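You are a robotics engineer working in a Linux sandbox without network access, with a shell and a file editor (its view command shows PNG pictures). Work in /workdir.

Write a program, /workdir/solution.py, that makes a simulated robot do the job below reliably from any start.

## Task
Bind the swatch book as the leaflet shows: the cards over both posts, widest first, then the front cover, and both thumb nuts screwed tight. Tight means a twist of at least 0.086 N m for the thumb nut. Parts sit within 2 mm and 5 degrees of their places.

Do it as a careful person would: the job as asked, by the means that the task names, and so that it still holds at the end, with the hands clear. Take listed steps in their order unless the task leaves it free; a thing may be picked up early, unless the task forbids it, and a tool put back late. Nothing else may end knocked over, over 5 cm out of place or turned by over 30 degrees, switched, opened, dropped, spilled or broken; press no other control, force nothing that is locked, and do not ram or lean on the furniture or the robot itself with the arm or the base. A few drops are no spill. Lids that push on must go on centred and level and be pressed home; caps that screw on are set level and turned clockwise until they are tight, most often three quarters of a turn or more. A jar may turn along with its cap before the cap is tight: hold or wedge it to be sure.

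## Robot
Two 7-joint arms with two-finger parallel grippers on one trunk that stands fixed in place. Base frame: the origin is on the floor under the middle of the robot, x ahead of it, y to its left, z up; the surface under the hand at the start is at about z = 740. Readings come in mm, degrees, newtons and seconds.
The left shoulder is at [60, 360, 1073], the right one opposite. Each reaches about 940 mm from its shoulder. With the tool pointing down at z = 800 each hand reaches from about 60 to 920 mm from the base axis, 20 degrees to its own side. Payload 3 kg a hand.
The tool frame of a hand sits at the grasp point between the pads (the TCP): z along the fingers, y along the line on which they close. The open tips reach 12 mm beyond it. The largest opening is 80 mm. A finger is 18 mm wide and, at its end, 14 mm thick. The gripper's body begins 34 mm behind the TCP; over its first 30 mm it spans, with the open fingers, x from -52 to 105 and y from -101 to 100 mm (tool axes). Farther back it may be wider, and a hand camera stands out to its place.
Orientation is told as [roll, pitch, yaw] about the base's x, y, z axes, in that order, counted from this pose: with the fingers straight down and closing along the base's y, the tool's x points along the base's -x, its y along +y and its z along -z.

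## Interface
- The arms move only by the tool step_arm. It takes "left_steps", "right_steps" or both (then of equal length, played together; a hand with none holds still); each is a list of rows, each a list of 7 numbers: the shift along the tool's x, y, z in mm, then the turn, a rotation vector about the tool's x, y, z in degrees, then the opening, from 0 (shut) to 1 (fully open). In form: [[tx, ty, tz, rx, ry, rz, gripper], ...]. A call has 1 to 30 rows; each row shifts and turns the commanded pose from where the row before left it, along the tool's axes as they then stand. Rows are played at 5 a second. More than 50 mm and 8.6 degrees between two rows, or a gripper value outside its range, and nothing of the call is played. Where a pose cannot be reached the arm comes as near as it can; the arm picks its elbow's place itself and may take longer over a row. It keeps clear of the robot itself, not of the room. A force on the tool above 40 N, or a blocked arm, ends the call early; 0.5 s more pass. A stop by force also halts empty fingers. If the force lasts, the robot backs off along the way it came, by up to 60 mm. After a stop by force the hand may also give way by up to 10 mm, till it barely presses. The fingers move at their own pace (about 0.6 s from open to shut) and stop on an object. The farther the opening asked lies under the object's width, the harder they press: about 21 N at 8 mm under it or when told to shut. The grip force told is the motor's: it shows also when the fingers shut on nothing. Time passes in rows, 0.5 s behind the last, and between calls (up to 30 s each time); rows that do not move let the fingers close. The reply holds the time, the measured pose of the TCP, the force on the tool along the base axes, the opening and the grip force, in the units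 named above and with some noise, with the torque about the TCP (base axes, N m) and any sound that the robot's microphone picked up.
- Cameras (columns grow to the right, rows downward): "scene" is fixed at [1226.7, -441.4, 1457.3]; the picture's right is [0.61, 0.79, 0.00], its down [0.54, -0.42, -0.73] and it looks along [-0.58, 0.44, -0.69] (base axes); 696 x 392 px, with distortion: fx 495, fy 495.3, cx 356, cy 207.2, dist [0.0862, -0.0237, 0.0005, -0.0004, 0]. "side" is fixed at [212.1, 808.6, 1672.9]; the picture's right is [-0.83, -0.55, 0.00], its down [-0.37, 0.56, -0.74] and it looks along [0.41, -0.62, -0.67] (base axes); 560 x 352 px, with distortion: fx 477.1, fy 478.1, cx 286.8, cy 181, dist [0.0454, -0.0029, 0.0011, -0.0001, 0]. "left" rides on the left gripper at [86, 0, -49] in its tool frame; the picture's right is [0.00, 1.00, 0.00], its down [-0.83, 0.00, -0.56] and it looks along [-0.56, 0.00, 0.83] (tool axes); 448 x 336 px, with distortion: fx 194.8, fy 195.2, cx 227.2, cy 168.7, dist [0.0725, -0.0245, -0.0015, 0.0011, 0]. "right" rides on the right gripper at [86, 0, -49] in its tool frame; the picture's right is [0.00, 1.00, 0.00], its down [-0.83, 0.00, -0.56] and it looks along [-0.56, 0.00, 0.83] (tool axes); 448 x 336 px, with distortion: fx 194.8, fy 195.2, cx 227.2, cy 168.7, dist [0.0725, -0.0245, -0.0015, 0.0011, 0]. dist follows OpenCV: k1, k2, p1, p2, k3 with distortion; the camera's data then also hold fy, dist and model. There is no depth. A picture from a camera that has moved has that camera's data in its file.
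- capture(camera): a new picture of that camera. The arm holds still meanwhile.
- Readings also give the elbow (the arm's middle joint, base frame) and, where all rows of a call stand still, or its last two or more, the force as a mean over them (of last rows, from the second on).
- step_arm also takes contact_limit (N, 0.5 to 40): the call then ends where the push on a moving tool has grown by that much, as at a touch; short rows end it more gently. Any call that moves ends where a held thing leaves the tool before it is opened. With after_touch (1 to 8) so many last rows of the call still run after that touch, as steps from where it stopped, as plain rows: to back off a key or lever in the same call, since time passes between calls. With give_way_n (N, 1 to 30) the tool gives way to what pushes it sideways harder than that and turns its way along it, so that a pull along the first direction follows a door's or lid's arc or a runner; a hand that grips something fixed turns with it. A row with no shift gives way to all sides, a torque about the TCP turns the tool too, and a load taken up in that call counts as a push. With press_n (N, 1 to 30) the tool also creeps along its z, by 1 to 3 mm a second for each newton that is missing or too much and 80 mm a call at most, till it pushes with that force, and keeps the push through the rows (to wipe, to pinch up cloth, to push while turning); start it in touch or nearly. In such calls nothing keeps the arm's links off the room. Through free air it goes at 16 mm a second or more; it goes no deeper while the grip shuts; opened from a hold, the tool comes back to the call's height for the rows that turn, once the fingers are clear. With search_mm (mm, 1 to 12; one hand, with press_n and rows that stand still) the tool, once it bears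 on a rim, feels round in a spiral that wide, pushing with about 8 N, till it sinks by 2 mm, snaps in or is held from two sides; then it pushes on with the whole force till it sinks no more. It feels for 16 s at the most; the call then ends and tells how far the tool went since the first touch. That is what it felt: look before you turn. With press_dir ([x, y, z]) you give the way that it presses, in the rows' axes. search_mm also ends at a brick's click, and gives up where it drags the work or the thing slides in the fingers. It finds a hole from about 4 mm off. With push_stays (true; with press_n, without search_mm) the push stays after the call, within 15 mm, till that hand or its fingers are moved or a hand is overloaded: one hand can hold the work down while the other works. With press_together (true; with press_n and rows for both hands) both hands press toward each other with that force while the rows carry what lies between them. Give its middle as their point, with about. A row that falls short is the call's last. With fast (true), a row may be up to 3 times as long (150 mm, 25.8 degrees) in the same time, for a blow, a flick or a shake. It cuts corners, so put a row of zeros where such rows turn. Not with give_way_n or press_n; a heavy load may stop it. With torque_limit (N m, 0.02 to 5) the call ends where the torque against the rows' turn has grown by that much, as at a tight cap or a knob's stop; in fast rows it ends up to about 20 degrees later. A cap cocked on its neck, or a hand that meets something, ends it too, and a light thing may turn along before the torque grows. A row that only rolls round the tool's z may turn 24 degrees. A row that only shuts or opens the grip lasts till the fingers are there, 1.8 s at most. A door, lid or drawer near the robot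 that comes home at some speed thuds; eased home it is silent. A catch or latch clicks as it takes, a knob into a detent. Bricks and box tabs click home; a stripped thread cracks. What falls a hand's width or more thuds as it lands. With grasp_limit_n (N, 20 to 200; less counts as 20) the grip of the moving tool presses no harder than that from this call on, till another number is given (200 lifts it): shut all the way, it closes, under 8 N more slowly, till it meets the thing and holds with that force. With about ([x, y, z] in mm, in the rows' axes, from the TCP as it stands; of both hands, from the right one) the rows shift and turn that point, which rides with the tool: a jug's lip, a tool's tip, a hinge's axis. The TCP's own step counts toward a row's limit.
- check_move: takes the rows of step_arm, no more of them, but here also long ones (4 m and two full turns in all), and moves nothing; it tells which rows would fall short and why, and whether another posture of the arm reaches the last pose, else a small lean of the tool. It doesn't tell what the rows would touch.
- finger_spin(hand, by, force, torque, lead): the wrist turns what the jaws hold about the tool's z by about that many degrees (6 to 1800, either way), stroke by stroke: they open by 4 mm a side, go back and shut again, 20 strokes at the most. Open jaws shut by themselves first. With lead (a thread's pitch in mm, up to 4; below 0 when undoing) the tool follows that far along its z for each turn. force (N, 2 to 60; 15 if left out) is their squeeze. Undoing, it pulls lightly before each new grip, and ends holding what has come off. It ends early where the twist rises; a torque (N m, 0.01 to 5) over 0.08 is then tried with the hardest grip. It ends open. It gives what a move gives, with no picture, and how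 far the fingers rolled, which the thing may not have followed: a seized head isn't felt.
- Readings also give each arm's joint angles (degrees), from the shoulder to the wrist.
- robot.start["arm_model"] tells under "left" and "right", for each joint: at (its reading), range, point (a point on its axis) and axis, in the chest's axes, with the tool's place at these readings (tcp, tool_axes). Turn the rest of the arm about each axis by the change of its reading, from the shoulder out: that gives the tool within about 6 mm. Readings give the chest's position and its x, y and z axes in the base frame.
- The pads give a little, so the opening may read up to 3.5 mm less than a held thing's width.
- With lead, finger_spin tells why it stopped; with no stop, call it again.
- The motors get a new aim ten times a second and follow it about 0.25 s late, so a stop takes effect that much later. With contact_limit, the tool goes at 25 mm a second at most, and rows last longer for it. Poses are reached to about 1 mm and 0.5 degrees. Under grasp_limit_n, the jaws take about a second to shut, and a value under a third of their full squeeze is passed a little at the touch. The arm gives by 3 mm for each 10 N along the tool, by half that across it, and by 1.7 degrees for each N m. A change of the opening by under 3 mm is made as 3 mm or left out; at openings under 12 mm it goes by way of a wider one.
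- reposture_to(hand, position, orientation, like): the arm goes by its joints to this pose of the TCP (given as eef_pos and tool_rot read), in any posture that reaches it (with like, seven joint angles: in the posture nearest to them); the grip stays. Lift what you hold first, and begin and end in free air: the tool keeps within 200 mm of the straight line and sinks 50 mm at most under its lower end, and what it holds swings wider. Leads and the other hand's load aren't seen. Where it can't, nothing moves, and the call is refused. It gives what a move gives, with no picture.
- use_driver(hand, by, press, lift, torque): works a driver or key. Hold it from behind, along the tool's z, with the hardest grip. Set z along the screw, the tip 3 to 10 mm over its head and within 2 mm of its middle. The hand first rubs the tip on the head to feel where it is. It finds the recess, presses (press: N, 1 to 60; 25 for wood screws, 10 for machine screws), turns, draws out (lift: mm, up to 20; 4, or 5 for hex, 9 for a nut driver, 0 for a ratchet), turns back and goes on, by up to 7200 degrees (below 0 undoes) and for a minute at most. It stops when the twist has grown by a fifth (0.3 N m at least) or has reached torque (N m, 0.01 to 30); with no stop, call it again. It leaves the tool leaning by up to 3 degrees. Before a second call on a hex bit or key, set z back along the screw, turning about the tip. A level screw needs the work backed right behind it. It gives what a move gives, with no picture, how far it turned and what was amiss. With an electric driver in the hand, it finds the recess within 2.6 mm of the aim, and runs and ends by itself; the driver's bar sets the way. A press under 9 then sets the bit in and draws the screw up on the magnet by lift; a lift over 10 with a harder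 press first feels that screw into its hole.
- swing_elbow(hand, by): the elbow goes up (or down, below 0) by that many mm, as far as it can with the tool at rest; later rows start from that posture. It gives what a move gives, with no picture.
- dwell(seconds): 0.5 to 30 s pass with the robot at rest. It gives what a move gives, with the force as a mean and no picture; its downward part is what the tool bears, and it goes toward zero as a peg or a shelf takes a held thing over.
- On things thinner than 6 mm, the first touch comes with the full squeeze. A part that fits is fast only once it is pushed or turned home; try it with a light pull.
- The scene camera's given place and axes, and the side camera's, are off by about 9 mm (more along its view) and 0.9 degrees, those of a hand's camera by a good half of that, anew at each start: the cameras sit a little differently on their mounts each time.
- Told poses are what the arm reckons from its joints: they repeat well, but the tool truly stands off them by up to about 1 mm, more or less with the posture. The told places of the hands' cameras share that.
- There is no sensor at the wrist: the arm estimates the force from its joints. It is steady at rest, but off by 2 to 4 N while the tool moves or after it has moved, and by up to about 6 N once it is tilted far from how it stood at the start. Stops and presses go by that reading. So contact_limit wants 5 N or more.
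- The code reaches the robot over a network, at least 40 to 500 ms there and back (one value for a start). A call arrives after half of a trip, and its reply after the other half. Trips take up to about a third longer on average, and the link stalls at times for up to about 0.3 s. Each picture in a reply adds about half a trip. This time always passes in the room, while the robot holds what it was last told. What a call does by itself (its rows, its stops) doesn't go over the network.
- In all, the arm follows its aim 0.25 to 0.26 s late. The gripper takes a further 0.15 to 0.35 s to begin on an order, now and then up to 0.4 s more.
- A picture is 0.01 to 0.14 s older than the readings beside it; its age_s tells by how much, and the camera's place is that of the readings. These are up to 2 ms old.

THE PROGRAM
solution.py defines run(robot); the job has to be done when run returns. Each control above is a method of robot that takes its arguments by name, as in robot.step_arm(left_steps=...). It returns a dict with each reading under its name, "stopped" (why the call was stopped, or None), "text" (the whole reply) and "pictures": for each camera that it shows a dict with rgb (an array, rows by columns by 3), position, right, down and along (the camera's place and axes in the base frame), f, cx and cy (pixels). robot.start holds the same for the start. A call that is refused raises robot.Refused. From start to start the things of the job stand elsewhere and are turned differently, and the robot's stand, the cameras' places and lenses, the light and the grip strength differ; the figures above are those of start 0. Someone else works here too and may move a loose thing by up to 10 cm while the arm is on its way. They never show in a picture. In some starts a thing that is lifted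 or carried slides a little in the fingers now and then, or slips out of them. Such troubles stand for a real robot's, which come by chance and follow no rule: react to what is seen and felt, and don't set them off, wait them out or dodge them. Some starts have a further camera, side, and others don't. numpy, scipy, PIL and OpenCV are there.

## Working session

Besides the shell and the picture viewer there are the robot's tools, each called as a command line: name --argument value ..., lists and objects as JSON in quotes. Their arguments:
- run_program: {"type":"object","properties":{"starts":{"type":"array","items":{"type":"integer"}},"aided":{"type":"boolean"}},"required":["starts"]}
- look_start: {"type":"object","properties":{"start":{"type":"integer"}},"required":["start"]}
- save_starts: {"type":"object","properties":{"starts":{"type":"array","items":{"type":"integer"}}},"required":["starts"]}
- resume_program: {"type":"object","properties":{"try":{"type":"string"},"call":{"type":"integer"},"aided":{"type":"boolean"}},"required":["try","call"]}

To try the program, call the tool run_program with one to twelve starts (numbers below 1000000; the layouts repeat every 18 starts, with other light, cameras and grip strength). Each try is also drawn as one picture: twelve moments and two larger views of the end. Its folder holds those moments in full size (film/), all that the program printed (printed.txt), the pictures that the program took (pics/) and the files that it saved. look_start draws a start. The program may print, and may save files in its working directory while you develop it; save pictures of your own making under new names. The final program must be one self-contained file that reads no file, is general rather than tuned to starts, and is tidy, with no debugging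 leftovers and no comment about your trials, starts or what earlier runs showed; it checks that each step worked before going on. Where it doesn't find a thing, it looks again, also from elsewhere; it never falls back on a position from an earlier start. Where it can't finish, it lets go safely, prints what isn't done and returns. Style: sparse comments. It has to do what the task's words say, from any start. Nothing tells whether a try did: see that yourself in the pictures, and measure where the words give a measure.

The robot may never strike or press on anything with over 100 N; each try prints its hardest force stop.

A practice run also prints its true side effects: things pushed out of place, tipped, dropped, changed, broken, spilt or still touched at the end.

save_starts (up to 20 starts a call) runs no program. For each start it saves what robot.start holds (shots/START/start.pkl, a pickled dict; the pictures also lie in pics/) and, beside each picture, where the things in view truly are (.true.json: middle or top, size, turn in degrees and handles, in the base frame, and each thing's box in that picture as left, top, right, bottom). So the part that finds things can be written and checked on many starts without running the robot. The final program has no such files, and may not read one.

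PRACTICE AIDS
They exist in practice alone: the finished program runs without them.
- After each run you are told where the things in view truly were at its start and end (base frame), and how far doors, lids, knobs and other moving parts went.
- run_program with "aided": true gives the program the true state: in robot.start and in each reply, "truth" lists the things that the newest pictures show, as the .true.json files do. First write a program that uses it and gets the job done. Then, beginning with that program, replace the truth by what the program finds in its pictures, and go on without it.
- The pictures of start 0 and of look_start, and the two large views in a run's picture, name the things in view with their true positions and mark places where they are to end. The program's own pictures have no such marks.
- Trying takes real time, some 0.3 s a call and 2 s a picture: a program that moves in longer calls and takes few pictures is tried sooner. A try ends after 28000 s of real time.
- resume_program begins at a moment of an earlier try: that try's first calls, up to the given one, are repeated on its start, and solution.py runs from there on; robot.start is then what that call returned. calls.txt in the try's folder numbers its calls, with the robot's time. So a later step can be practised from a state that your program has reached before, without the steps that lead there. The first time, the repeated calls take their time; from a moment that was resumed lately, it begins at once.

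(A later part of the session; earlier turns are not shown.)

```bash
cd /workdir && sed -n 520,720p dev/p_job.py; cat dev/p_fault2.py dev/p_resume.py dev/p_dev.py
```

```text
        arm.grasp(part)
        part.misses, part.pushed, self.snags = 0, [], []

    # ------------------------------------------------------------ nuts

    def plan_nut(self, nut, post, present=None):
        """The arm and the tool pose to grip the nut with, so that it can be set on the post or else righted."""
        ground = self.ground(nut)

        def further_cost(option):
            arm, hold = option
            lift = headroom(nut.pose @ hold, ground)
            cost = arm.strain(nut.pose @ hold) + 4 * lift + 20 * max(0.0, lift - 5) + 100 * abs(hold[:3, 1] @ nut.axis)
            if nut.tipped():
                return cost + righting(nut, hold)[0]
            seat = shift(*post + (NUT_HEIGHT - NUT_SINK) * UP) @ hold
            return cost + min(60.0, arm.strain(seat) + 10 * headroom(seat, ground))
        options = [(0.02 * norm(post - arm.shoulder) + 0.03 * abs(yaw) + 0.1 * abs(lean - TURNING_LEAN)
                    + 15 * (arm is not present), (arm, nut_hold(arm.bearing(post) + yaw, lean)))
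                   for arm in self.arms for yaw in range(-135, 136, 15) for lean in (TURNING_LEAN, -8, 0, 15, 28)]
        cost, (arm, hold) = cheapest(options, further_cost)
        log('plan nut', round(cost, 1), arm.side, fmt(hold @ DOWNWARD), round(headroom(nut.pose @ hold, ground), 1), nut.axis)  #DEV
        if cost > IMPOSSIBLE:
            return None, None
        return arm, shift(z=min(7.0, headroom(nut.pose @ hold, ground))) @ nut.pose @ hold

    def reach_nut(self, post):
        """Finds the loose nut nearest to the post and measures it; returns it with the arm and tool pose for it."""
        for _ in range(10):
            if not self.nuts:
                self.take_stock(self.overview())
                continue
            nut = min(self.nuts, key=lambda nut: norm(nut.top - post))
            self.nuts.remove(nut)
            arm = self.plan_nut(nut, post)[0]
            if arm is None:
                continue
            view, seen = self.look_down(arm, nut.top, 110), []
            levels = [np.r_[nut.top[:2], self.mat + NUT_HEIGHT + step] for step in (0, 11, 22)]
            self.note(seen, [other for level in levels for other in self.loose_nuts(view, level, 120, 0.3)], 19)
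            guess = min((other.top for other in seen), key=lambda top: norm(top - nut.top), default=nut.top)
            nut = find_nut(self.side_views(arm, guess), guess)
            if nut:
                self.nuts = [nut] + [other for other in self.nuts if apart(other.pose, nut.pose) > 19]
                chosen, pose = self.plan_nut(nut, post, arm)
                if chosen is arm:
                    return nut, arm, pose
        raise Trouble("no loose nut was found within reach")

    def right_nut(self, arm):
        """Sets the held nut down on the open mat, turned toward upright as far as the hand can lean."""
        nut, ground = arm.load, self.ground(arm.load)
        lean, middle = righting(nut, arm.pose)[1], apply(inverse(arm.hold), -NUT_HEIGHT / 2 * UP)
        goals = []
        for along, across, yaw in itertools.product((-70, -35, 0, 35, 70), (-100, -135), range(-135, 136, 15)):
            spot = np.r_[apply(self.book, (along, across, 0))[:2], self.mat + NUT_HEIGHT]
            goal = hover(spot, arm.bearing(spot) + yaw, lean) @ shift(*-middle)
            lift = headroom(goal, ground)
            crowded = any(norm((other.top - spot)[:2]) < 55 for other in self.nuts if other is not nut)
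            goals.append((arm.strain(goal) + 4 * lift + 0.02 * abs(yaw) + 50 * crowded, shift(z=lift) @ goal))
        goal = min(goals, key=lambda entry: entry[0])[1]
        log('right nut', nut.axis, lean, fmt(goal @ DOWNWARD), round(min(g[0] for g in goals), 1))  #DEV
        arm.go(*arm.route(shift(z=25) @ goal, self.mat + 75))
        arm.move(goal, step=3, contact_limit=8)
        arm.release()
        arm.rise(45)
        nut.pose, nut.axis = shift(*nut.top[:2], self.mat + NUT_HEIGHT), UP

    def held_nut(self, arm):
        """Measures how deep the nut sits in the fingers; returns its top."""
        guess, view = (arm.pose @ inverse(arm.hold))[:3, 3], arm.look()
        fit = best_of(fit_brass([view], guess + height * UP, NUT_SHAPE, (0.15, 0.15, 5)) for height in (0, -4, -8, 3))
        log('held nut', fit.top, round(fit.share, 2))  #DEV
        if not arm.holds(arm.load):
            raise Trouble("the nut slipped")
        if fit.share > 0.42:
            arm.hold = shift(z=guess[2] - fit.top[2]) @ arm.hold
        return (arm.pose @ inverse(arm.hold))[:3, 3]

    def seat_nut(self, arm, height):
        """Feels for the post till the nut has sunk to that height, and lets go: a seated nut would lift the book."""
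        for radius in (3, 5):
            if self.held_nut(arm)[2] > height + 2:
                arm.move(rest=3, press_n=5, search_mm=radius, press_dir=arm.downward())
                arm.aim = arm.pose
            else:
                break
        arm.release()
        arm.rise(25)

    def set_nut(self, turner, post):
        nut, arm, pose = self.reach_nut(post)
        if nut.caps(post):
            return
        seat = shift(*apply(arm.book @ inverse(turner.book), post) + (NUT_HEIGHT - NUT_SINK) * UP)
        self.pick(arm, nut, pose, NUT_WIDTH + 12)
        arm.rise(max(seat[2, 3] + 19 - nut.top[2], 5))
        if nut.tipped() or arm.strain(seat @ arm.hold) > IMPOSSIBLE:
            self.right_nut(arm)
            return
        arm.go(*arm.route(shift(z=19) @ seat @ arm.hold, arm.aim[2, 3]))
        self.held_nut(arm)
        arm.settle(shift(z=10) @ seat @ arm.hold)
        arm.move(shift(z=-10.5) @ arm.aim, step=1.5, contact_limit=6)
        self.seat_nut(arm, seat[2, 3])

    def stroke(self, arm, top):
        """Grips the nut, turns it a quarter clockwise and goes back open; on a tight nut the pads slip."""
        arm.move(opening=NUT_WIDTH - 8, rest=4, grasp_limit_n=SQUEEZE)
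        if not NUT_WIDTH - 3.5 < arm.gap < NUT_WIDTH + 3:
            arm.move(opening=NUT_WIDTH + 12, rest=3)
            raise Trouble("the nut is not between the fingers")
        lag = arm.pose - arm.aim
        arm.move(*(around(arm, top - UP, angle) for angle in np.linspace(37.5, -45, 12)), rest=0)
        arm.aim = shift(*np.clip(0.2 * (lag + arm.pose - arm.aim)[:2, 3], -0.25, 0.25)) @ arm.aim
        back = [arm.aim] * 3 + [around(arm, top, angle) for angle in (0, 45)]
        arm.move(*back, opening=NUT_WIDTH + 12, fast=True, swing=16, rest=0)

    def turn_nut(self, arm, top, lowest):
        """Screws the nut down toward the lowest height; tells whether it then withstands the testing twist."""
        self.bring(arm, shift(z=25) @ around(arm, top, 45), NUT_WIDTH + 12)
        arm.settle(around(arm, top, 45))
        needed, tight = max(3, int((top[2] - lowest) / PITCH * 4) + 6), False
        for _ in range(min(needed, 18)):
            top = np.r_[top[:2], max(lowest, top[2] - PITCH / 4)]
            self.stroke(arm, top)
        for angle in (45, 30):  # the pads may slide off a corner of the knurl
            if needed <= 18 and not tight:
                arm.settle(around(arm, top, angle))
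                tight = arm.meets_twist(TEST_TWIST)
        log('turned', needed, tight)  #DEV
        if tight:
            arm.settle(around(arm, top, 45))
            self.stroke(arm, top)
        arm.rise(25)
        return tight

    def fasten_nut(self, end):
        arm = min(self.arms, key=lambda arm: norm(holes(self.book, BACK_WIDTH)[end] - arm.shoulder))
        tight = False
        for _ in range(9):
            post = holes(arm.book, BACK_WIDTH, POST_HEIGHT)[end]
            seated, lowest = post[2] + NUT_HEIGHT - NUT_SINK, self.stack[-1].pose[2, 3] + NUT_HEIGHT
            views = self.side_views(arm, post + 4 * UP)
            nut = find_nut(views, post + 7 * UP)
            if nut is None or not nut.caps(post):
                self.note(self.nuts, [nut] if nut else [], 5)
                tip = fit_brass(views, post - UP, POST_SHAPE, (6, 6, 3))
                log('post', post, tip.top, round(tip.share, 2))  #DEV
                if nut is None and tip.share > 0.38 and norm(tip.top - post) < 4:
                    self.set_nut(arm, np.r_[tip.top[:2], post[2]])
                elif not self.follow_book(arm):
                    self.set_nut(arm, post)
            elif nut.top[2] > seated + 2.4:
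                self.pick(arm, nut, around(arm, nut.top, 0), NUT_WIDTH + 12)
                self.seat_nut(arm, seated)
            elif tight and nut.top[2] < lowest + 1.6:
                self.nuts = [other for other in self.nuts if apart(other.pose, nut.pose) > 19]
                self.fastened.append(nut)
                return
            else:
                tight = self.turn_nut(arm, nut.top + np.clip(post - nut.top, -0.4, 0.4) * [1, 1, 0], lowest)
        raise Trouble("the nut did not get tight")

    # ------------------------------------------------------------ the whole

    def attempt(self, name, step, *details):
        """Tries a step several times; tells whether it worked."""
        for _ in range(12):
            try:
                log('==', step.__name__, details)  #DEV
                step(*details)
                return True
            except (Trouble, self.robot.Refused, ValueError) as trouble:
                log('TROUBLE', trouble)  #DEV
                print(f"Setback with {name}: {trouble}.")
                self.let_go()
        return False

    def bind(self):
        steps = [("finding the back cover", self.find_book)]
        steps += [(f"the {width} mm card", self.bind_card, width) for width in WIDTHS[:-1]]
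        steps += [("the front cover", self.bind_card, WIDTHS[-1]),
                  ("the first thumb nut", self.fasten_nut, 0), ("the second thumb nut", self.fasten_nut, 1)]
        while steps and self.attempt(*steps[0]):
            steps.pop(0)
        for arm in self.arms:
            self.attempt(f"parking the {arm.side} arm", arm.park)
        print(f"Not done: {', '.join(name for name, *_ in steps)}." if steps else "The swatch book is bound.")


def run(robot):
    try: return Binder(robot).bind()  #DEV
    finally: dump(robot)  #DEV
    Binder(robot).bind()
_rng = np.random.default_rng(int(time.time())); _drops = {}
def _truth(arm, w):
    t = [t for t in arm.robot.capture(camera='scene').get('truth', []) + arm.robot.capture(camera=arm.side).get('truth', []) if abs(t['size'][1] - w) < 1.5 and t['size'][0] == 150]
    return [(x['centre'], x['yaw'], x['tilt']) for x in t[:1]]
_thread = Binder.thread_card
def thread_card(self, arm):
    card = arm.load
    if _drops.get(card.width, 0) < 1:
        _drops[card.width] = 1
        side = _rng.choice([-1, 1]); across = unit(card.pose[:3, 1] * [1, 1, 0])
        d = _rng.uniform(13, 11 + card.width / 2 + 8) if _rng.random() < 0.4 else _rng.uniform(12.5, 17)
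        goals = [shift(*across * d * s - 28 * UP) @ arm.aim for s in (side, -side)]
        goal = goals[0] if arm.strain(goals[0]) < 100 else goals[1]
        arm.go(goal); arm.move(opening=card.width + 14, rest=4); arm.rise(40); arm.move(opening=card.width - 8, rest=3)
        raise Trouble(f'INJECTED {card.width} {_truth(arm, card.width)}')
    if _drops[card.width] < 2 and _rng.random() < 0.6:
        cost, goal = cheapest(self.destinations(arm, card), lambda goal: arm.strain(goal @ arm.hold))
        if apart(goal, arm.book) < 40:
            _drops[card.width] = 2
            goal = shift(_rng.uniform(-8, 3), _rng.uniform(-14, 14), 14) @ goal @ arm.hold
            arm.go(*arm.route(goal, arm.aim[2, 3])); arm.move(opening=card.width + 14, rest=4); arm.rise(40); arm.move(opening=card.width - 8, rest=3)
            raise Trouble(f'INJECTED {card.width} {_truth(arm, card.width)}')
    return _thread(self, arm)
Binder.thread_card = thread_card
_drag = Binder.push_free
def drag(self, card):
    _drag(self, card)
    arm = min(self.arms, key=lambda a: a.pose[2, 3]); log('DRAGGED', _truth(arm, card.width))
Binder.push_free = drag
def fasten_nut(self, end): pass
Binder.fasten_nut = fasten_nut
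print = lambda *a: log('PRINT', *a) if a[0] != 'trouble' else None

import base64
_S = pickle.loads(base64.b64decode(b'gASVgSAAAAAAAAB9lCiMBXN0YXJ0lH2UKIwHc3RvcHBlZJROjAR0ZXh0lFiaAgAAdDogMC4wCmxlZnRfZWVmX3BvczogWzQwNi41LCA1Ni42LCAxMDgwLjRdCmxlZnRfdG9vbF9yb3Q6IFswLjAsIDAuMCwgMC4wXQpsZWZ0X2NvbnRhY3RfZm9yY2U6IFswLjAsIDAuMCwgMC4wXQpsZWZ0X2Z0X3RvcnF1ZTogWzAuMCwgMC4wLCAwLjBdCmxlZnRfZmluZ2VyX2dhcDogODAuMApsZWZ0X2dyYXNwX2ZvcmNlOiAwLjEKbGVmdF9qb2ludCBhbmdsZXM6IFszMS42LCAtMTUuNSwgOS4wLCAxMzQuMCwgMi43LCA2MS4zLCAzOS4wXQpsZWZ0X2VsYm93OiBbNDguMCwgMzUxLjksIDEzOTkuMF0KcmlnaHRfZWVmX3BvczogWzU1OC4wLCAtMzY5LjksIDk4MC4wXQpyaWdodF90b29sX3JvdDogWzAuMCwgMC4wLCAwLjBdCnJpZ2h0X2NvbnRhY3RfZm9yY2U6IFswLjAsIDAuMCwgMC4wXQpyaWdodF9mdF90b3JxdWU6IFswLjAsIDAuMCwgMC4wXQpyaWdodF9maW5nZXJfZ2FwOiA4MC4wCnJpZ2h0X2dyYXNwX2ZvcmNlOiAwLjAKcmlnaHRfam9pbnQgYW5nbGVzOiBbLTEuNCwgLTEuNCwgMC4zLCAxMzQuOCwgMC4wLCA0Ni42LCAtMS4xXQpyaWdodF9lbGJvdzogWzEzNS4wLCAtMzYwLjgsIDEzOTEuMl0KY2hlc3QgcG9zaXRpb246IFswLjAsIC0wLjEsIDEwNzMuMF0KY2hlc3QgYXhlczogW1sxLjAsIDAuMCwgMC4wXSwgWzAuMCwgMS4wLCAwLjBdLCBbMC4wLCAwLjAsIDEuMF1dlIwBdJRHAAAAAAAAAACMDGxlZnRfZWVmX3Bvc5RdlChHQHloAAAAAABHQExMzMzMzM1HQJDhmZmZmZpljA1sZWZ0X3Rvb2xfcm90lF2UKEcAAAAAAAAAAEcAAAAAAAAAAEcAAAAAAAAAAGWMEmxlZnRfY29udGFjdF9mb3JjZZRdlChHAAAAAAAAAABHAAAAAAAAAABHAAAAAAAAAABljA5sZWZ0X2Z0X3RvcnF1ZZRdlChHAAAAAAAAAABHAAAAAAAAAABHAAAAAAAAAABljA9sZWZ0X2Zpbmdlcl9nYXCUR0BUAAAAAAAAjBBsZWZ0X2dyYXNwX2ZvcmNllEc/uZmZmZmZmowRbGVmdF9qb2ludCBhbmdsZXOUXZQoR0A/mZmZmZmaR8AvAAAAAAAAR0AiAAAAAAAAR0BgwAAAAAAAR0AFmZmZmZmaR0BOpmZmZmZmR0BDgAAAAAAAZYwKbGVmdF9lbGJvd5RdlChHQEgAAAAAAABHQHX+ZmZmZmZHQJXcAAAAAABljA1yaWdodF9lZWZfcG9zlF2UKEdAgXAAAAAAAEfAdx5mZmZmZkdAjqAAAAAAAGWMDnJpZ2h0X3Rvb2xfcm90lF2UKEcAAAAAAAAAAEcAAAAAAAAAAEcAAAAAAAAAAGWME3JpZ2h0X2NvbnRhY3RfZm9yY2WUXZQoRwAAAAAAAAAARwAAAAAAAAAARwAAAAAAAAAAZYwPcmlnaHRfZnRfdG9ycXVllF2UKEcAAAAAAAAAAEcAAAAAAAAAAEcAAAAAAAAAAGWMEHJpZ2h0X2Zpbmdlcl9nYXCUR0BUAAAAAAAAjBFyaWdodF9ncmFzcF9mb3JjZZRHAAAAAAAAAACMEnJpZ2h0X2pvaW50IGFuZ2xlc5RdlChHv/ZmZmZmZmZHv/ZmZmZmZmZHP9MzMzMzMzNHQGDZmZmZmZpHAAAAAAAAAABHQEdMzMzMzM1Hv/GZmZmZmZpljAtyaWdodF9lbGJvd5RdlChHQGDgAAAAAABHwHaMzMzMzM1HQJW8zMzMzM1ljA5jaGVzdCBwb3NpdGlvbpRdlChHAAAAAAAAAABHv7mZmZmZmZpHQJDEAAAAAABljApjaGVzdCBheGVzlF2UKF2UKEc/8AAAAAAAAEcAAAAAAAAAAEcAAAAAAAAAAGVdlChHAAAAAAAAAABHP/AAAAAAAABHAAAAAAAAAABlXZQoRwAAAAAAAAAARwAAAAAAAAAARz/wAAAAAAAAZWWMCHBpY3R1cmVzlH2UKIwFc2NlbmWUfZQojAhwb3NpdGlvbpSMFm51bXB5Ll9jb3JlLm11bHRpYXJyY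XmUjAxfcmVjb25zdHJ1Y3SUk5SMBW51bXB5lIwHbmRhcnJheZSTlEsAhZRDAWKUh5RSlChLAUsDhZRoMowFZHR5cGWUk5SMAmY4lImIh5RSlChLA4wBPJROTk5K/////0r/////SwB0lGKJQxjNzMzMzCR6QDMzMzMzJ4JAAAAAAACSlUCUdJRijAVyaWdodJRoMWg0SwCFlGg2h5RSlChLAUsDhZRoPolDGPH0SlmGOO6/7C+7Jw8L1b8AAAAAAAAAAJR0lGKMBGRvd26UaDFoNEsAhZRoNoeUUpQoSwFLA4WUaD6JQxiHp1fKMsTJv4zbaABvgeI/lPYGX5hM6b+UdJRijAVhbG9uZ5RoMWg0SwCFlGg2h5RSlChLAUsDhZRoPolDGKRwPQrXo9A/24r9Zffk57/V52or9pfjv5R0lGKMAWaUR0B9rMzMzMzNjAJjeJRHQHZAAAAAAACMAmN5lEdAaeZmZmZmZowCZnmUR0B9sAAAAAAAjARkaXN0lGgxaDRLAIWUaDaHlFKUKEsBSwWFlGg+iUMojErqBDQRtj8wKqkT0ESYv/yp8dJNYkA/LUMc6+I2Or8AAAAAAAAAAJR0lGKMBW1vZGVslIwGcmFkaWFslIwFYWdlX3OURz+1wo9cKPXDjANyZ2KUTnWMBXJpZ2h0lH2UKIwIcG9zaXRpb26UaDFoNEsAhZRoNoeUUpQoSwFLA4WUaD6JQxgAAAAAAHh9QDMzMzMzG3fAZmZmZmYSkECUdJRijAVyaWdodJRoMWg0SwCFlGg2h5RSlChLAUsDhZRoPolDGGEyVTAqqTO/AAAAAAAA8D+Sy39Iv31NP5R0lGKMBGRvd26UaDFoNEsAhZRoNoeUUpQoSwFLA4WUaD6JQxji6ZWyDHHqP2EyVTAqqTO/L26jAbwF4j+UdJRijAVhbG9uZ5RoMWg0SwCFlGg2h5RSlChLAUsDhZRoPolDGC9uowG8BeI/kst/SL99TT/i6ZWyDHHqv5R0lGJoWEdAaFmZmZmZmowCY3iUR0BsZmZmZmZmjAJjeZRHQGUWZmZmZmaMAmZ5lEdAaGZmZmZmZowEZGlzdJRoMWg0SwCFlGg2h5RSlChLAUsFhZRoPolDKI/C9Shcj7I/SgwCK4cWmb/6fmq8dJNYvy9uowG8BVI/AAAAAAAAAACUdJRijAVtb2RlbJSMBnJhZGlhbJSMBWFnZV9zlEc/tcKPXCj1w2hmTnWMBGxlZnSUfZQojAhwb3NpdGlvbpRoMWg0SwCFlGg2h5RSlChLAUsDhZRoPolDGJqZmZmZEXRAMzMzMzPzTEAzMzMzM6eRQJR0lGKMBXJpZ2h0lGgxaDRLAIWUaDaHlFKUKEsBSwOFlGg+iUMYkst/SL99Tb8AAAAAAADwPy1DHOviNio/lHSUYowEZG93bpRoMWg0SwCFlGg2h5RSlChLAUsDhZRoPolDGLN78rBQa+o/YTJVMCqpQz8E54wo7Q3iP5R0lGKMBWFsb25nlGgxaDRLAIWUaDaHlFKUKEsBSwOFlGg+iUMYBOeMKO0N4j9hMlUwKqlDP7N78rBQa+q/lHSUYmhYR0BoWZmZmZmajAJjeJRHQGxmZmZmZmaMAmN5lEdAZRZmZmZmZowCZnmUR0BoZmZmZmZmjARkaXN0lGgxaDRLAIWUaDaHlFKUKEsBSwWFlGg+iUMoj8L1KFyPsj9KDAIrhxaZv/p+arx0k1i/L26jAbwFUj8AAAAAAAAAAJR0lGKMBW1vZGVslIwGcmFkaWFslIwFYWdlX3OURz+2hysCDEm6aGZOdYwEc2lkZZR9lCiMCHBvc2l0aW9ulGgxaDRLAIWUaDaHlFKUKEsBSwOFlGg+iUMYMzMzMzOVkUAzMzMzMyOJQAAAAAAAEphAlHSUYowFcmlnaHSUaDFoNEsAhZRoNoeUUpQoSwFLA4WUaD6JQxioxks3iUHsvz81XrpJDN4/AAAAAAAAAACUdJRijARkb3dulGgxaDRLAIWUaDaHlFKUKEsBSwOFlGg+iUMYduCcEaW90T8BTYQNT6/gP23n+6nx0um/lHSUYowFYWxvbmeUaDFoNEsAhZRoNoeUUpQoSwFLA4WUaD6JQxjkFB3J5T/Yv68l5IOezea/TDeJQWDl4r+UdJRiaFhHQH3RmZmZmZqMAmN4lEdAcezMzMzMzYwCY3mUR0BmoAAAAAAAjAJmeZRHQH3hmZmZmZqMBGRpc3SUaDFoNEsAhZRoNoeUUpQoSwFLBYWUaD6JQyiRD3o2qz6nP+CcEaW9wWe/L26jAbwFUj8tQxzr4jYavwAAAAAAAAAAlHSUYowFbW9kZWyUjAZyYWRpYWyUjAVhZ2Vfc5RHP7Em6XjU/fRoZk51dYwJYXJtX21vZGVslH2UKGiSf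ZQojAJhdJRdlChHQD+j1wo9cKRHwC8FHrhR64VHQCH64UeuFHtHQGDBmZmZmZpHQAXrhR64UexHQE6hR64UeuFHQEN9cKPXCj1ljAVyYW5nZZRdlChdlChHwGSAAAAAAABHQGSAAAAAAABlXZQoR8BYwAAAAAAAR0BYwAAAAAAAZV2UKEfAZIAAAAAAAEdAZIAAAAAAAGVdlChHQBgAAAAAAABHQGXAAAAAAABlXZQoR8BkgAAAAAAAR0BkgAAAAAAAZV2UKEfAQIAAAAAAAEdAZmAAAAAAAGVdlChHwGogAAAAAABHQF3AAAAAAABlZYwFcG9pbnSUXZQoXZQoR0BOAAAAAAAAR0B2gAAAAAAARwAAAAAAAAAAZV2UKEdATgAAAAAAAEdAdoAAAAAAAEcAAAAAAAAAAGVdlChHwCfMzMzMzM1HQHlEzMzMzM1HQHMIAAAAAABlXZQoR0BIDMzMzMzNR0B2AzMzMzMzR0B0ZMzMzMzNZV2UKEdAdSMzMzMzM0dAXAzMzMzMzUdAasZmZmZmZmVdlChHQHUjMzMzMzNHQFwMzMzMzM1HQGrGZmZmZmZlXZQoR0B5azMzMzMzR0BMZmZmZmZmR0Ba0zMzMzMzZWWMBGF4aXOUXZQoXZQoRwAAAAAAAAAARwAAAAAAAAAAR7/wAAAAAAAAZV2UKEc/4MmF8G9pREc/6z6rNnoPkUcAAAAAAAAAAGVdlChHP80lRgqmTDBHv8H1WbPQfIVHv+7Vz6rNnoRlXZQoRz/krn1WbPQfRz/oYXwb2lEaRz+lZs9B8hLXZV2UKEe/5dFOO801qEc/4an752yLREc/3rhR64UeuGVdlChHP+QiaAnUlRhHP+je0ojOcDtHvxo24uscQy1lXZQoR79DqSowVTJhRz9G8AaNuLrHRz/wAAAAAAAAZWWMBnNsaWRlc5RdlCiJiYmJiYmJZYwDdGNwlF2UKEdAeWszMzMzM0dATFmZmZmZmkdAHTMzMzMzM2WMCXRvb2xfYXhlc5RdlChdlChHv/AAAAAAAABHPyo24uscQy1Hv0OpKjBVMmFlXZQoRz8qNuLrHEMtRz/wAAAAAAAAR79G8AaNuLrHZV2UKEc/Q6kqMFUyYUe/RvAGjbi6x0e/8AAAAAAAAGVldWhnfZQoaOtdlChHv/bhR64UeuFHv/cKPXCj1wpHP9MzMzMzMzNHQGDbMzMzMzNHP564UeuFHrhHQEdOFHrhR65Hv/GZmZmZmZplaO1dlChdlChHwGSAAAAAAABHQGSAAAAAAABlXZQoR8BYwAAAAAAAR0BYwAAAAAAAZV2UKEfAZIAAAAAAAEdAZIAAAAAAAGVdlChHQBgAAAAAAABHQGXAAAAAAABlXZQoR8BkgAAAAAAAR0BkgAAAAAAAZV2UKEfAQIAAAAAAAEdAZmAAAAAAAGVdlChHwGogAAAAAABHQF3AAAAAAABlZWj2XZQoXZQoR0BOAAAAAAAAR8B2gAAAAAAARwAAAAAAAAAAZV2UKEdATgAAAAAAAEfAdoAAAAAAAEcAAAAAAAAAAGVdlChHQEoMzMzMzM1HwHZ8zMzMzM1HQHO+ZmZmZmZlXZQoR0Bg0AAAAAAAR8B2lmZmZmZmR0Bz4AAAAAAAZV2UKEdAfWGZmZmZmkfAdwGZmZmZmkdAXIAAAAAAAGVdlChHQH1hmZmZmZpHwHcBmZmZmZpHQFyAAAAAAABlXZQoR0CBcMzMzMzNR8B3HMzMzMzNR0AcAAAAAAAAZWVo/12UKF2UKEcAAAAAAAAAAEcAAAAAAAAAAEc/8AAAAAAAAGVdlChHP5l/YraufVZHP+/9itq59VpHAAAAAAAAAABlXZQoR7+Zs9B8hLXdRz9DqSowVTJhRz/v/YraufVaZV2UKEc/lCw8nuy/sUc/7/5ckdFOPEe/Gjbi6xxDLWVdlChHP+c92X9itq5Hv419v0h/y5JHv+X9itq59VplXZQoRz+UlRgqmTC+Rz/v/lyR0U48Rz8qNuLrHEMtZV2UKEe/M6kqMFUyYUc/Kjbi6xxDLUe/8AAAAAAAAGVlaggBAABdlCiJiYmJiYmJZWoKAQAAXZQoR0CBcAAAAAAAR8B3HMzMzMzNR8BXQAAAAAAAZWoMAQAAXZQoXZQoR7/wAAAAAAAARz9KNuLrHEMtRz8zqSowVTJhZV2UKEc/Sjbi6xxDLUc/8AAAAAAAAEc/Kjbi6xxDLWVdlChHvzOpKjBVMmFHPyo24uscQy1Hv/AAAAAAAABlZXV1dYwEYXJtc5RdlChoMWg0SwCFlGg2h5RSlChLAUsESwSGlGg7jAJmOJSJiIeUUpQoSwNoP05OTkr/////Sv////9LAHSUYolDgLpUcOF+inc/pA24EGpk6r9CYMC4ORjivwHaZ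II9BldArD0Zkcf/7z89bpSVHrZhP/0/FOnKtnw/plDUlK9s/b9lmxtlsqxyv/aMRU5uGOK/VCSilFVk6j86DudO+ZpMwAAAAAAAAAAAAAAAAAAAAAAAAAAAAAAAAAAAAAAAAPA/lHSUYmgxaDRLAIWUaDaHlFKUKEsBSwOFlGg7jAJmNJSJiIeUUpQoSwNoP05OTkr/////Sv////9LAHSUYolDDJwlfj/kyns/0yWDP5R0lGJoMWg0SwCFlGg2h5RSlChLAUsESwSGlGo5AQAAiUOAdcwrIaldaj/Zq1sj9f/vPwAAAAAAAAAApX2gSbgkh0DZq1sj9f/vv3XMKyGpXWo/AAAAAAAAAAAat6Qg/d5ZwAAAAAAAAAAAAAAAAAAAAAAAAAAAAADwP6AWx2Ptb4dAAAAAAAAAAAAAAAAAAAAAAAAAAAAAAAAAAAAAAAAA8D+UdJRih5RoMWg0SwCFlGg2h5RSlChLAUsESwSGlGo5AQAAiUOAL6m5rPUSJ78BXFVOgE7qv0auyn9DOOK/lCPgM2NRVkAjUDOyw//vP0rlL/oRRnK/DwaXPz0eeT9a63nAXgwiQEqnR3e7DX+/h3Vs5h444r+Cs9VgUE7qP1lhQfEkEUfAAAAAAAAAAAAAAAAAAAAAAAAAAAAAAAAAAAAAAAAA8D+UdJRiaDFoNEsAhZRoNoeUUpQoSwFLA4WUakMBAACJQwxZCoA/ihJ+PwHwgD+UdJRiaDFoNEsAhZRoNoeUUpQoSwFLBEsEhpRqOQEAAIlDgFJcZ6v8n3A/L0LCue7/7z8AAAAAAAAAADAFHiPgGodAL0LCue7/779SXGer/J9wPwAAAAAAAAAAlcynIno7WsAAAAAAAAAAAAAAAAAAAAAAAAAAAAAA8D/cq+t68W+HQAAAAAAAAAAAAAAAAAAAAAAAAAAAAAAAAAAAAAAAAPA/lHSUYoeUZYwEYm9va5RqSQEAAIwDbWF0lGgvjAZzY2FsYXKUk5RqOQEAAEMIoBbHY+1Ph0CUhpRSlIwGcmlzZXJzlF2UKGgxaDRLAIWUaDaHlFKUKEsBSwRLBIaUajkBAACJQ4Dw4TQRlxB0PwzWBPrk/+8/BZpidpLTVb/zbOwpKUuDQLD8glzU/++/tNwiMa0KdD86hmuIaThxvzfgylg9TGJAiva1O4Uxcb8Asj4u1ilWP6527Zrr/+8/AY5nq3Gkh0AAAAAAAAAAAAAAAAAAAAAAAAAAAAAAAAAAAAAAAADwP5R0lGJoMWg0SwCFlGg2h5RSlChLAUsESwSGlGo5AQAAiUOALuq0rw4aO78G64kW///vPxIOaD3eY0s/cbIEMgxEiUCpWbd3///vv34ie+EwIju/tDLRzIUAQz9u4glL911iQBMdHnNsA0M/CSyAy9phS795Di3q/v/vP3l9B5v9q4dAAAAAAAAAAAAAAAAAAAAAAAAAAAAAAAAAAAAAAAAA8D+UdJRiaDFoNEsAhZRoNoeUUpQoSwFLBEsEhpRqOQEAAIlDgLi3PxhDHl8/iTdKqfv/7z/kyI/+Cd1Hv47mrNEoRYZAPMuG5Pn/778CMfX6sxlfP5IrEJf+ali/q9/5h7dRYkC8lmD0LmVYv0uPxC7E9Ec/D8FlHf3/7z+BL/EdRaKHQAAAAAAAAAAAAAAAAAAAAAAAAAAAAAAAAAAAAAAAAPA/lHSUYmgxaDRLAIWUaDaHlFKUKEsBSwRLBIaUajkBAACJQ4ASPCcI8f/vP4NxsdMXjmm/PNQD8hh2YT882PfAADmGQLd6sLcYl2k/IePug/H/7z/dpDCKQX9gv+wJyPytkHDAZo52XuRoYb/Njf2IMI1gP8DAyfv2/+8/aqBwqnalh0AAAAAAAAAAAAAAAAAAAAAAAAAAAAAAAAAAAAAAAADwP5R0lGJoMWg0SwCFlGg2h5RSlChLAUsESwSGlGo5AQAAiUOAE+RPM+7/7z/45kX9czJpv89TsrO/dGa/yiSAE/o6hkBM/iVbHSxpP0fy/ND0/+8/7tA/yFQfUr/niWbEXsh7wBdJA2Hae2Y/NtHjXfb7UT+2KXrW9v/vP2XpmLJAqodAAAAAAAAAAAAAAAAAAAAAAAAAAAAAAAAAAAAAAAAA8D+UdJRiaDFoNEsAhZRoNoeUUpQoSwFLBEsEhpRqOQEAAIlDgDjSxCZ9/+8/sxoW+eRhbT/8XjfNhaqFP8hnQMBeQYZALzU1KCx3bb8iNNSB8f/vPyh4dML7zk4/MuVVtN09dsAmYO9ft6iFvzeCgq7YBlC/DmL4ton/7z/9YzgJIp+HQAAAAAAAAAAAAAAAAAAAAAAAAAAAAAAAAAAAAAAAAPA/lHSUYmWMBWNhcmRzlF2UKH2UKIwEcG9zZZRqbAEAAIwGbGVuZ3RolEdAY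sAAAAAAAIwFd2lkdGiUamQBAABqOQEAAEMIf9wycX2DSkCUhpRSlIwGY29sb3VylGgxaDRLAIWUaDaHlFKUKEsBSwOFlGpDAQAAiUMMCqB8Q4ZYHkPF76FClHSUYowFdHJ1c3SUamQBAABqOQEAAEMIAAAAAAAA8D+UhpRSlIwIbWVhc3VyZWSUiYwEbG9zdJSJjAZtaXNzZXOUSwCMBnB1c2hlZJRdlHV9lChqkQEAAGpyAQAAapIBAABHQGLAAAAAAABqkwEAAGpkAQAAajkBAABDCBHzeShn70ZAlIaUUpRqlwEAAGgxaDRLAIWUaDaHlFKUKEsBSwOFlGpDAQAAiUMMQQUlQ04CS0M4ZapClHSUYmqeAQAAamQBAABqOQEAAEMIAAAAAAAA8D+UhpRSlGqiAQAAiWqjAQAAiWqkAQAASwBqpQEAAF2UdX2UKGqRAQAAangBAABqkgEAAEdAYsAAAAAAAGqTAQAAamQBAABqOQEAAEMIKf4WJgMfQECUhpRSlGqXAQAAaDFoNEsAhZRoNoeUUpQoSwFLA4WUakMBAACJQwz3EplCkPaEQm1zhkKUdJRiap4BAABqZAEAAGo5AQAAQwgAAAAAAADwP5SGlFKUaqIBAACJaqMBAACJaqQBAABLAGqlAQAAXZR1fZQoapEBAABqfgEAAGqSAQAAR0BiwAAAAAAAapMBAABqZAEAAGo5AQAAQwjU2vN2A51CQJSGlFKUapcBAABoMWg0SwCFlGg2h5RSlChLAUsDhZRqQwEAAIlDDLzjUkMMkpFC4r+EQpR0lGJqngEAAGpkAQAAajkBAABDCAAAAAAAAPA/lIaUUpRqogEAAIlqowEAAIlqpAEAAEsAaqUBAABdlHV9lChqkQEAAGqEAQAAapIBAABHQGLAAAAAAABqkwEAAGpkAQAAajkBAABDCPQULSKdEUVAlIaUUpRqlwEAAGgxaDRLAIWUaDaHlFKUKEsBSwOFlGpDAQAAiUMMlBR/QwbEfEOidvBClHSUYmqeAQAAamQBAABqOQEAAEMIAAAAAAAA8D+UhpRSlGqiAQAAiWqjAQAAiWqkAQAASwBqpQEAAF2UdX2UKGqRAQAAaooBAABqkgEAAEdAYsAAAAAAAGqTAQAAamQBAABqOQEAAEMIuU+WoKTtS0CUhpRSlGqXAQAAaDFoNEsAhZRoNoeUUpQoSwFLA4WUakMBAACJQwwEHBJD4NGuQsJTKUOUdJRiap4BAABqZAEAAGo5AQAAQwijiy666KLvP5SGlFKUaqIBAACJaqMBAACJaqQBAABLAGqlAQAAXZR1ZYwEbnV0c5RdlChoMWg0SwCFlGg2h5RSlChLAUsDhZRqOQEAAIlDGEyeMPZ8hINAxkKaBVfFTMALCG97jq+HQJR0lGJqZAEAAGo5AQAAQwgiIiIiIiLzP5SGlFKUhpRoMWg0SwCFlGg2h5RSlChLAUsDhZRqOQEAAIlDGMUavggqG4NA8pi1g13uX8AZrenQMbGHQJR0lGJqZAEAAGo5AQAAQwh3d3d3d3fwP5SGlFKUhpRlapcBAABoMWg0SwCFlGg2h5RSlChLAUsDhZRqQwEAAIlDDFz1WkI5tDlCBqQ6QpR0lGJ1Lg=='))
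def run(robot):
    class R:
        start = _S['start']
        def __getattr__(self, k): return getattr(robot, k)
    r = R(); b = Binder(r); now = robot.dwell(seconds=0.5)
    for a, cal in zip(b.arms, _S['arms']):
        a.mount, a.balance, a.book = cal; a.read(now); a.aim = a.pose; a.opening = min(80, a.gap)
    b.book, b.mat, b.risers = _S['book'], _S['mat'], _S['risers']
    b.cards = [Part(c['pose'], LENGTH, c['width'], c['colour'], c['trust']) for c in _S['cards']]
    b.nuts = [Nut(t, trust=k) for t, k in _S['nuts']]; b.stack = [Part(b.book, LENGTH, BACK_WIDTH, _S['colour'])]
    c = max(b.cards, key=lambda c: c.width); c.width, c.measured, c.lost, c.trust, c.pose = 58, True, True, 1.1, b.book @ shift(z=8)
    try:
        for w in WIDTHS: print(w, b.attempt(str(w), b.bind_card, w))
        for a in b.arms: a.park()
    finally: dump(r)
import pickle, time
np.set_printoptions(suppress=True, linewidth=200, precision=2)
KNOWN = ('t:', 'left_', 'right_', 'chest', 'left joints allow', 'right joints allow', 'truth')
LOG, DATA = [], []
def log(*a): LOG.append(' '.join(str(x) for x in a))
def fmt(p): return f"[{p[0,3]:.1f} {p[1,3]:.1f} {p[2,3]:.1f} h{heading(p):.1f} r{np.degrees(np.arcsin(p[2,1])):.1f} p{np.degrees(np.arcsin(-p[2,0])):.1f}]"
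def log_move(a, goal, options):
    L = a.reply; h = a.side
    extra = [l for l in L['text'].split('\n') if not l.startswith(KNOWN)]
    log('   .', h[0], L['t'], L[h+'_eef_pos'], L[h+'_tool_rot'], 'e', (a.pose-goal)[:3, 3].round(1), 'F', L[h+'_contact_force'], 'g', L[h+'_finger_gap'], L[h+'_grasp_force'], 'E', np.round(L[h+'_elbow']).astype(int).tolist(), *extra)
def keep(a, reply):
    import sys
    f = sys._getframe(2)
    while f.f_code.co_name in ('look_from', '<listcomp>', '<genexpr>'): f = f.f_back
    DATA.append(dict(tag=f.f_code.co_name, side=a.side, pose=a.pose, gap=a.gap, pic=reply['pictures'][a.side], truth=reply.get('truth'), cal=(a.mount, a.balance, a.book)))
    log('#', len(DATA)-1, DATA[-1]['tag'])
def dump(robot):
    open('log.txt', 'w').write('\n'.join(LOG)+'\n'); pickle.dump((robot.start, DATA), open('data.pkl', 'wb'))
```

```bash
cd /workdir && cat dev/p_core.py dev/p_move.py
```

```text
"""Binds a swatch book: cards over two posts, widest first, then the front cover and two thumb nuts."""
import contextlib
import functools
import itertools
from collections import namedtuple

import cv2
import numpy as np
from scipy import ndimage
from scipy.optimize import least_squares, linprog
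from scipy.spatial.transform import Rotation

WIDTHS = (58, 53, 48, 43, 38, 32)  # five cards and the front cover; all sizes in mm
LENGTH, THICKNESS = 150.0, 3.0
HOLE_X, HOLE_INSET, HOLE_RADIUS = 52.0, 12.0, 3.1
BACK_WIDTH, BACK_THICKNESS, CRADLE_PLAY = 64.0, 4.0, 0.2
POST_HEIGHT, NUT_WIDTH, NUT_HEIGHT = 26.0, 20.0, 12.0
POST_SHAPE, NUT_SHAPE = (2.1, 8.7), (9.15, 10.8)  # radius and height of what shows as brass
NUT_SINK, PITCH = 4.0, 0.7  # how far a nut drops over its post, and its thread
TABLE = 740.0
MAT, MAT_MIDDLE = (800.0, 300.0, 6.0), (0.0, -30.0)  # its middle is told from the back cover
RISER, CRADLE = (124.0, 22.0, 8.0), (175.0, 89.0)
SQUEEZE, TEST_TWIST = 22.0, 0.11  # N, N m
ELBOW_UP = [0, 6, 0, 124, 0, 50, 0]
IMPOSSIBLE = 1000.0

UP = np.array([0.0, 0.0, 1.0])
DOWNWARD = np.diag([-1.0, 1.0, -1.0, 1.0])


class Trouble(Exception):
    """A step that could not be done."""


# ---------------------------------------------------------------- geometry

def frame(axes, origin):
    pose = np.eye(4)
    pose[:3, :3], pose[:3, 3] = axes, origin
    return pose


def shift(x=0.0, y=0.0, z=0.0):
    return frame(np.eye(3), (x, y, z))


def turn(x=0.0, y=0.0, z=0.0):
    return frame(cv2.Rodrigues(np.radians([x, y, z]).astype(float))[0], (0, 0, 0))


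def nudge(six):
    return shift(*six[:3]) @ turn(*six[3:])


def hover(point, yaw=0.0, lean=0.0):
    """A tool pose with the fingers down; leaning raises the hand's camera."""
    return shift(*point) @ turn(z=yaw) @ turn(y=lean) @ DOWNWARD


def inverse(pose):
    return frame(pose[:3, :3].T, -pose[:3, :3].T @ pose[:3, 3])


def apply(pose, points):
    return np.asarray(points, float) @ pose[:3, :3].T + pose[:3, 3]


def turn_of(pose):
    return np.degrees(Rotation.from_matrix(pose[:3, :3]).as_rotvec())


def heading(pose):
    return np.degrees(np.arctan2(pose[1, 0], pose[0, 0]))


def tilt(pose):
    return np.degrees(np.arccos(np.clip(pose[2, 2], -1, 1)))


def wrap(angle):
    return (angle + 180) % 360 - 180


def norm(vector):
    return float(np.linalg.norm(vector))


def apart(a, b):
    """The level distance between two poses."""
    return norm((a - b)[:2, 3])


def unit(vector):
    return vector / (np.linalg.norm(vector, axis=-1, keepdims=True) + 1e-12)


# ---------------------------------------------------------------- arms

class Arm:
    """One arm. `aim` follows the commanded pose, `pose` is the measured one."""

    def __init__(self, robot, side):
        self.robot, self.side = robot, side
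        self.sign = 1 if side == "left" else -1
        model = robot.start["arm_model"][side]
        joints = np.array(model["point"])
        self.shoulder = joints[0] + robot.start["chest position"]
        self.upper, self.fore = norm(joints[3] - joints[0]), norm(joints[4] - joints[3])
        self.crook = np.arccos(abs(unit(joints[4] - joints[3]) @ model["axis"][4]))
        hand = np.array(model["tcp"]) - joints[4]
        self.hand_length = abs(hand @ model["tool_axes"][2])
        self.hand_offset = np.sqrt(hand @ hand - self.hand_length ** 2)
        self.roll_range = model["range"][6]
        self.read(robot.start)
        self.aim = self.pose
        self.opening = min(80.0, self.gap)
        lens = robot.start["pictures"][side]
        axes = Rotation.from_matrix(np.c_[lens["right"], lens["down"], lens["along"]]).as_matrix()
        self.mount = self.told_mount = inverse(self.pose) @ frame(axes, lens["position"])
        self.balance = np.ones(3, np.float32)
        self.book = None
        self.load, self.hold = None, None

    def read(self, reply):
        axes = Rotation.from_euler("xyz", reply[self.side + "_tool_rot"], degrees=True).as_matrix()
        self.pose = frame(axes, reply[self.side + "_eef_pos"]) @ DOWNWARD
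        self.gap = reply[self.side + "_finger_gap"]
        self.reply = reply

    def posture(self, pose):
        """With the elbow up: the reach to spare (mm), the wrist's bend and its roll (degrees)."""
        along = pose[:3, 2]
        flange = pose[:3, 3] - self.hand_length * along - self.shoulder
        forearm = unit(flange)
        for _ in range(3):
            out = unit(forearm - along * (forearm @ along))
            wrist = flange - self.hand_offset * out
            span = norm(wrist)
            line = wrist / span
            cosine = (span ** 2 + self.fore ** 2 - self.upper ** 2) / (2 * span * self.fore)
            dip = np.arccos(np.clip(cosine, -1, 1)) + self.crook
            forearm = np.cos(dip) * line - np.sin(dip) * unit(UP - line * line[2])
        roll = self.sign * np.degrees(np.arctan2(-out @ pose[:3, 1], -out @ pose[:3, 0]))
        middle = np.mean(self.roll_range)
        return self.upper + self.fore - span, np.degrees(np.arccos(forearm @ along)), middle + wrap(roll - middle)

    def strain(self, pose):
        """A cost that grows toward the arm's limits and toward the other arm."""
        spare, bend, roll = self.posture(pose)
        low, high = self.roll_range
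        margin = min(spare, bend - 10, roll - low, high - roll, 200 + self.sign * pose[1, 3])
        return 0.03 * max(0.0, 22 - margin) ** 2 + IMPOSSIBLE * (margin < 5)

    def bearing(self, point):
        way = point - self.shoulder
        return np.degrees(np.arctan2(way[1], way[0]))

    def is_over(self, pose):
        return apart(pose, self.pose) < 45 and pose[:3, 1] @ self.pose[:3, 1] > 0.9

    def downward(self):
        return (-self.pose[2, :3]).tolist()

    def rows(self, start, end, step, swing):
        spin = turn_of(inverse(start) @ end)
        way = end[:3, 3] - start[:3, 3]
        count = max(1, int(np.ceil(max(norm(way) / step, norm(spin) / swing))))
        return [[*((start @ turn(*spin * i / count))[:3, :3].T @ way / count), *spin / count] for i in range(count)]

    def move(self, *poses, opening=None, step=45.0, swing=8.0, rest=2, **options):
        """Goes through the poses; returns why it stopped early, or None."""
        if opening is not None:
            self.opening = float(np.clip(opening, 0, 80))
        path = [self.aim, *poses]
        rows = [row for a, b in zip(path, poses) for row in self.rows(a, b, step, swing)] + [[0] * 6] * rest
        rows = [[*map(float, row), self.opening / 80] for row in rows]
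        for i in range(0, len(rows), 30):
            self.read(self.robot.step_arm(**{self.side + "_steps": rows[i:i + 30]}, **options))
            stop = self.reply["stopped"] or ("out of reach" if "out of reach" in self.reply["text"] else None)
            log_move(self, path[-1], options)  #DEV
            if stop:
                self.aim = self.pose
                return stop
        self.aim = path[-1]
        return None

    def within_reach(self, pose, spare=12.0):
        """The pose, drawn level toward the shoulder as far as needed."""
        inward = unit((self.shoulder - pose[:3, 3]) * [1, 1, 0])
        for _ in range(8):
            pose = shift(*inward * max(0.0, spare - self.posture(pose)[0])) @ pose
        return pose

    def route(self, goal, height):
        """Up to the height, across with the wrist rolling inside its range, and down to the goal."""
        start, end = (shift(z=max(0.0, height - pose[2, 3])) @ pose for pose in (self.aim, goal))
        rolled = self.sign * (self.posture(end)[2] - self.posture(start)[2])
        yaw = rolled + wrap(heading(end) - heading(start) - rolled)
        lean = turn_of(inverse(turn(z=yaw) @ start) @ end)
        way = end[:3, 3] - start[:3, 3]
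        count = max(1, int(np.ceil(max(norm(way) / 40, (abs(yaw) + norm(lean)) / 7.5))))
        across = [frame((turn(z=yaw * k) @ start @ turn(*lean * k))[:3, :3], start[:3, 3] + way * k)
                  for k in np.arange(1, count) / count]
        return [start, *(self.within_reach(pose, 6) for pose in across), end, goal]

    def go(self, *poses, **options):
        """A move through free air."""
        stop = self.move(*poses, **options)
        if stop and stop != "out of reach":
            raise Trouble(stop.split(";")[0])

    def settle(self, goal):
        """Goes to the goal and takes out most of the level error that remains."""
        self.go(goal, contact_limit=12)
        for _ in range(2):
            if apart(self.pose, goal) > 0.5:
                self.aim = shift(*np.clip(0.7 * (self.pose - goal)[:2, 3], -1.5, 1.5)) @ goal
                self.go(goal)

    def rise(self, by, **options):
        self.go(shift(z=by) @ self.aim, step=12, **options)

    def elbow_swing(self):
        """How far the elbow has drifted to the side."""
        wrist = apply(self.pose, -self.hand_length * UP) - self.shoulder
        return abs((self.reply[self.side + "_elbow"] - self.shoulder) @ unit(np.cross(UP, wrist)))

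    def park(self):
        """Clears the way for the other arm, and brings the elbow back up."""
        place = [600, 380 * self.sign, TABLE + 240]
        if norm(self.aim[:3, 3] - place) > 20:
            self.go(*self.route(hover(place), TABLE + 110))
        if self.elbow_swing() > 25:
            log('elbow', self.elbow_swing())  #DEV
            with contextlib.suppress(self.robot.Refused):
                self.read(self.robot.reposture_to(hand=self.side, position=place, orientation=[0, 0, 0], like=ELBOW_UP))
                self.aim = self.pose if self.reply["stopped"] else hover(place)
            log_move(self, self.aim, {})  #DEV

    def look(self):
        reply = self.robot.capture(camera=self.side)
        keep(self, reply)  #DEV
        return View(self, reply["pictures"][self.side])

    def grasp(self, part):
        self.move(opening=part.width - 8, rest=5, grasp_limit_n=SQUEEZE)
        in_hand = inverse(self.pose) @ part.pose
        in_hand[1, 3] = 0
        self.load, self.hold = part, inverse(in_hand)
        if not self.holds(part):
            raise Trouble("the grasp failed")

    def holds(self, part):
        return part.width - 5.5 < self.gap < part.width + 3

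    def release(self):
        part, self.load = self.load, None
        part.pose = self.pose @ inverse(self.hold)
        self.move(opening=max(self.gap, part.width) + 14, rest=4)

    def meets_twist(self, torque):
        """Tries a small clockwise turn on what is between the fingers; tells whether it took that torque."""
        self.read(self.robot.finger_spin(hand=self.side, by=12, force=SQUEEZE, torque=torque, lead=PITCH))
        log_move(self, self.aim, {})  #DEV
        self.aim = self.pose
        return "torque asked" in (self.reply["stopped"] or "")
```

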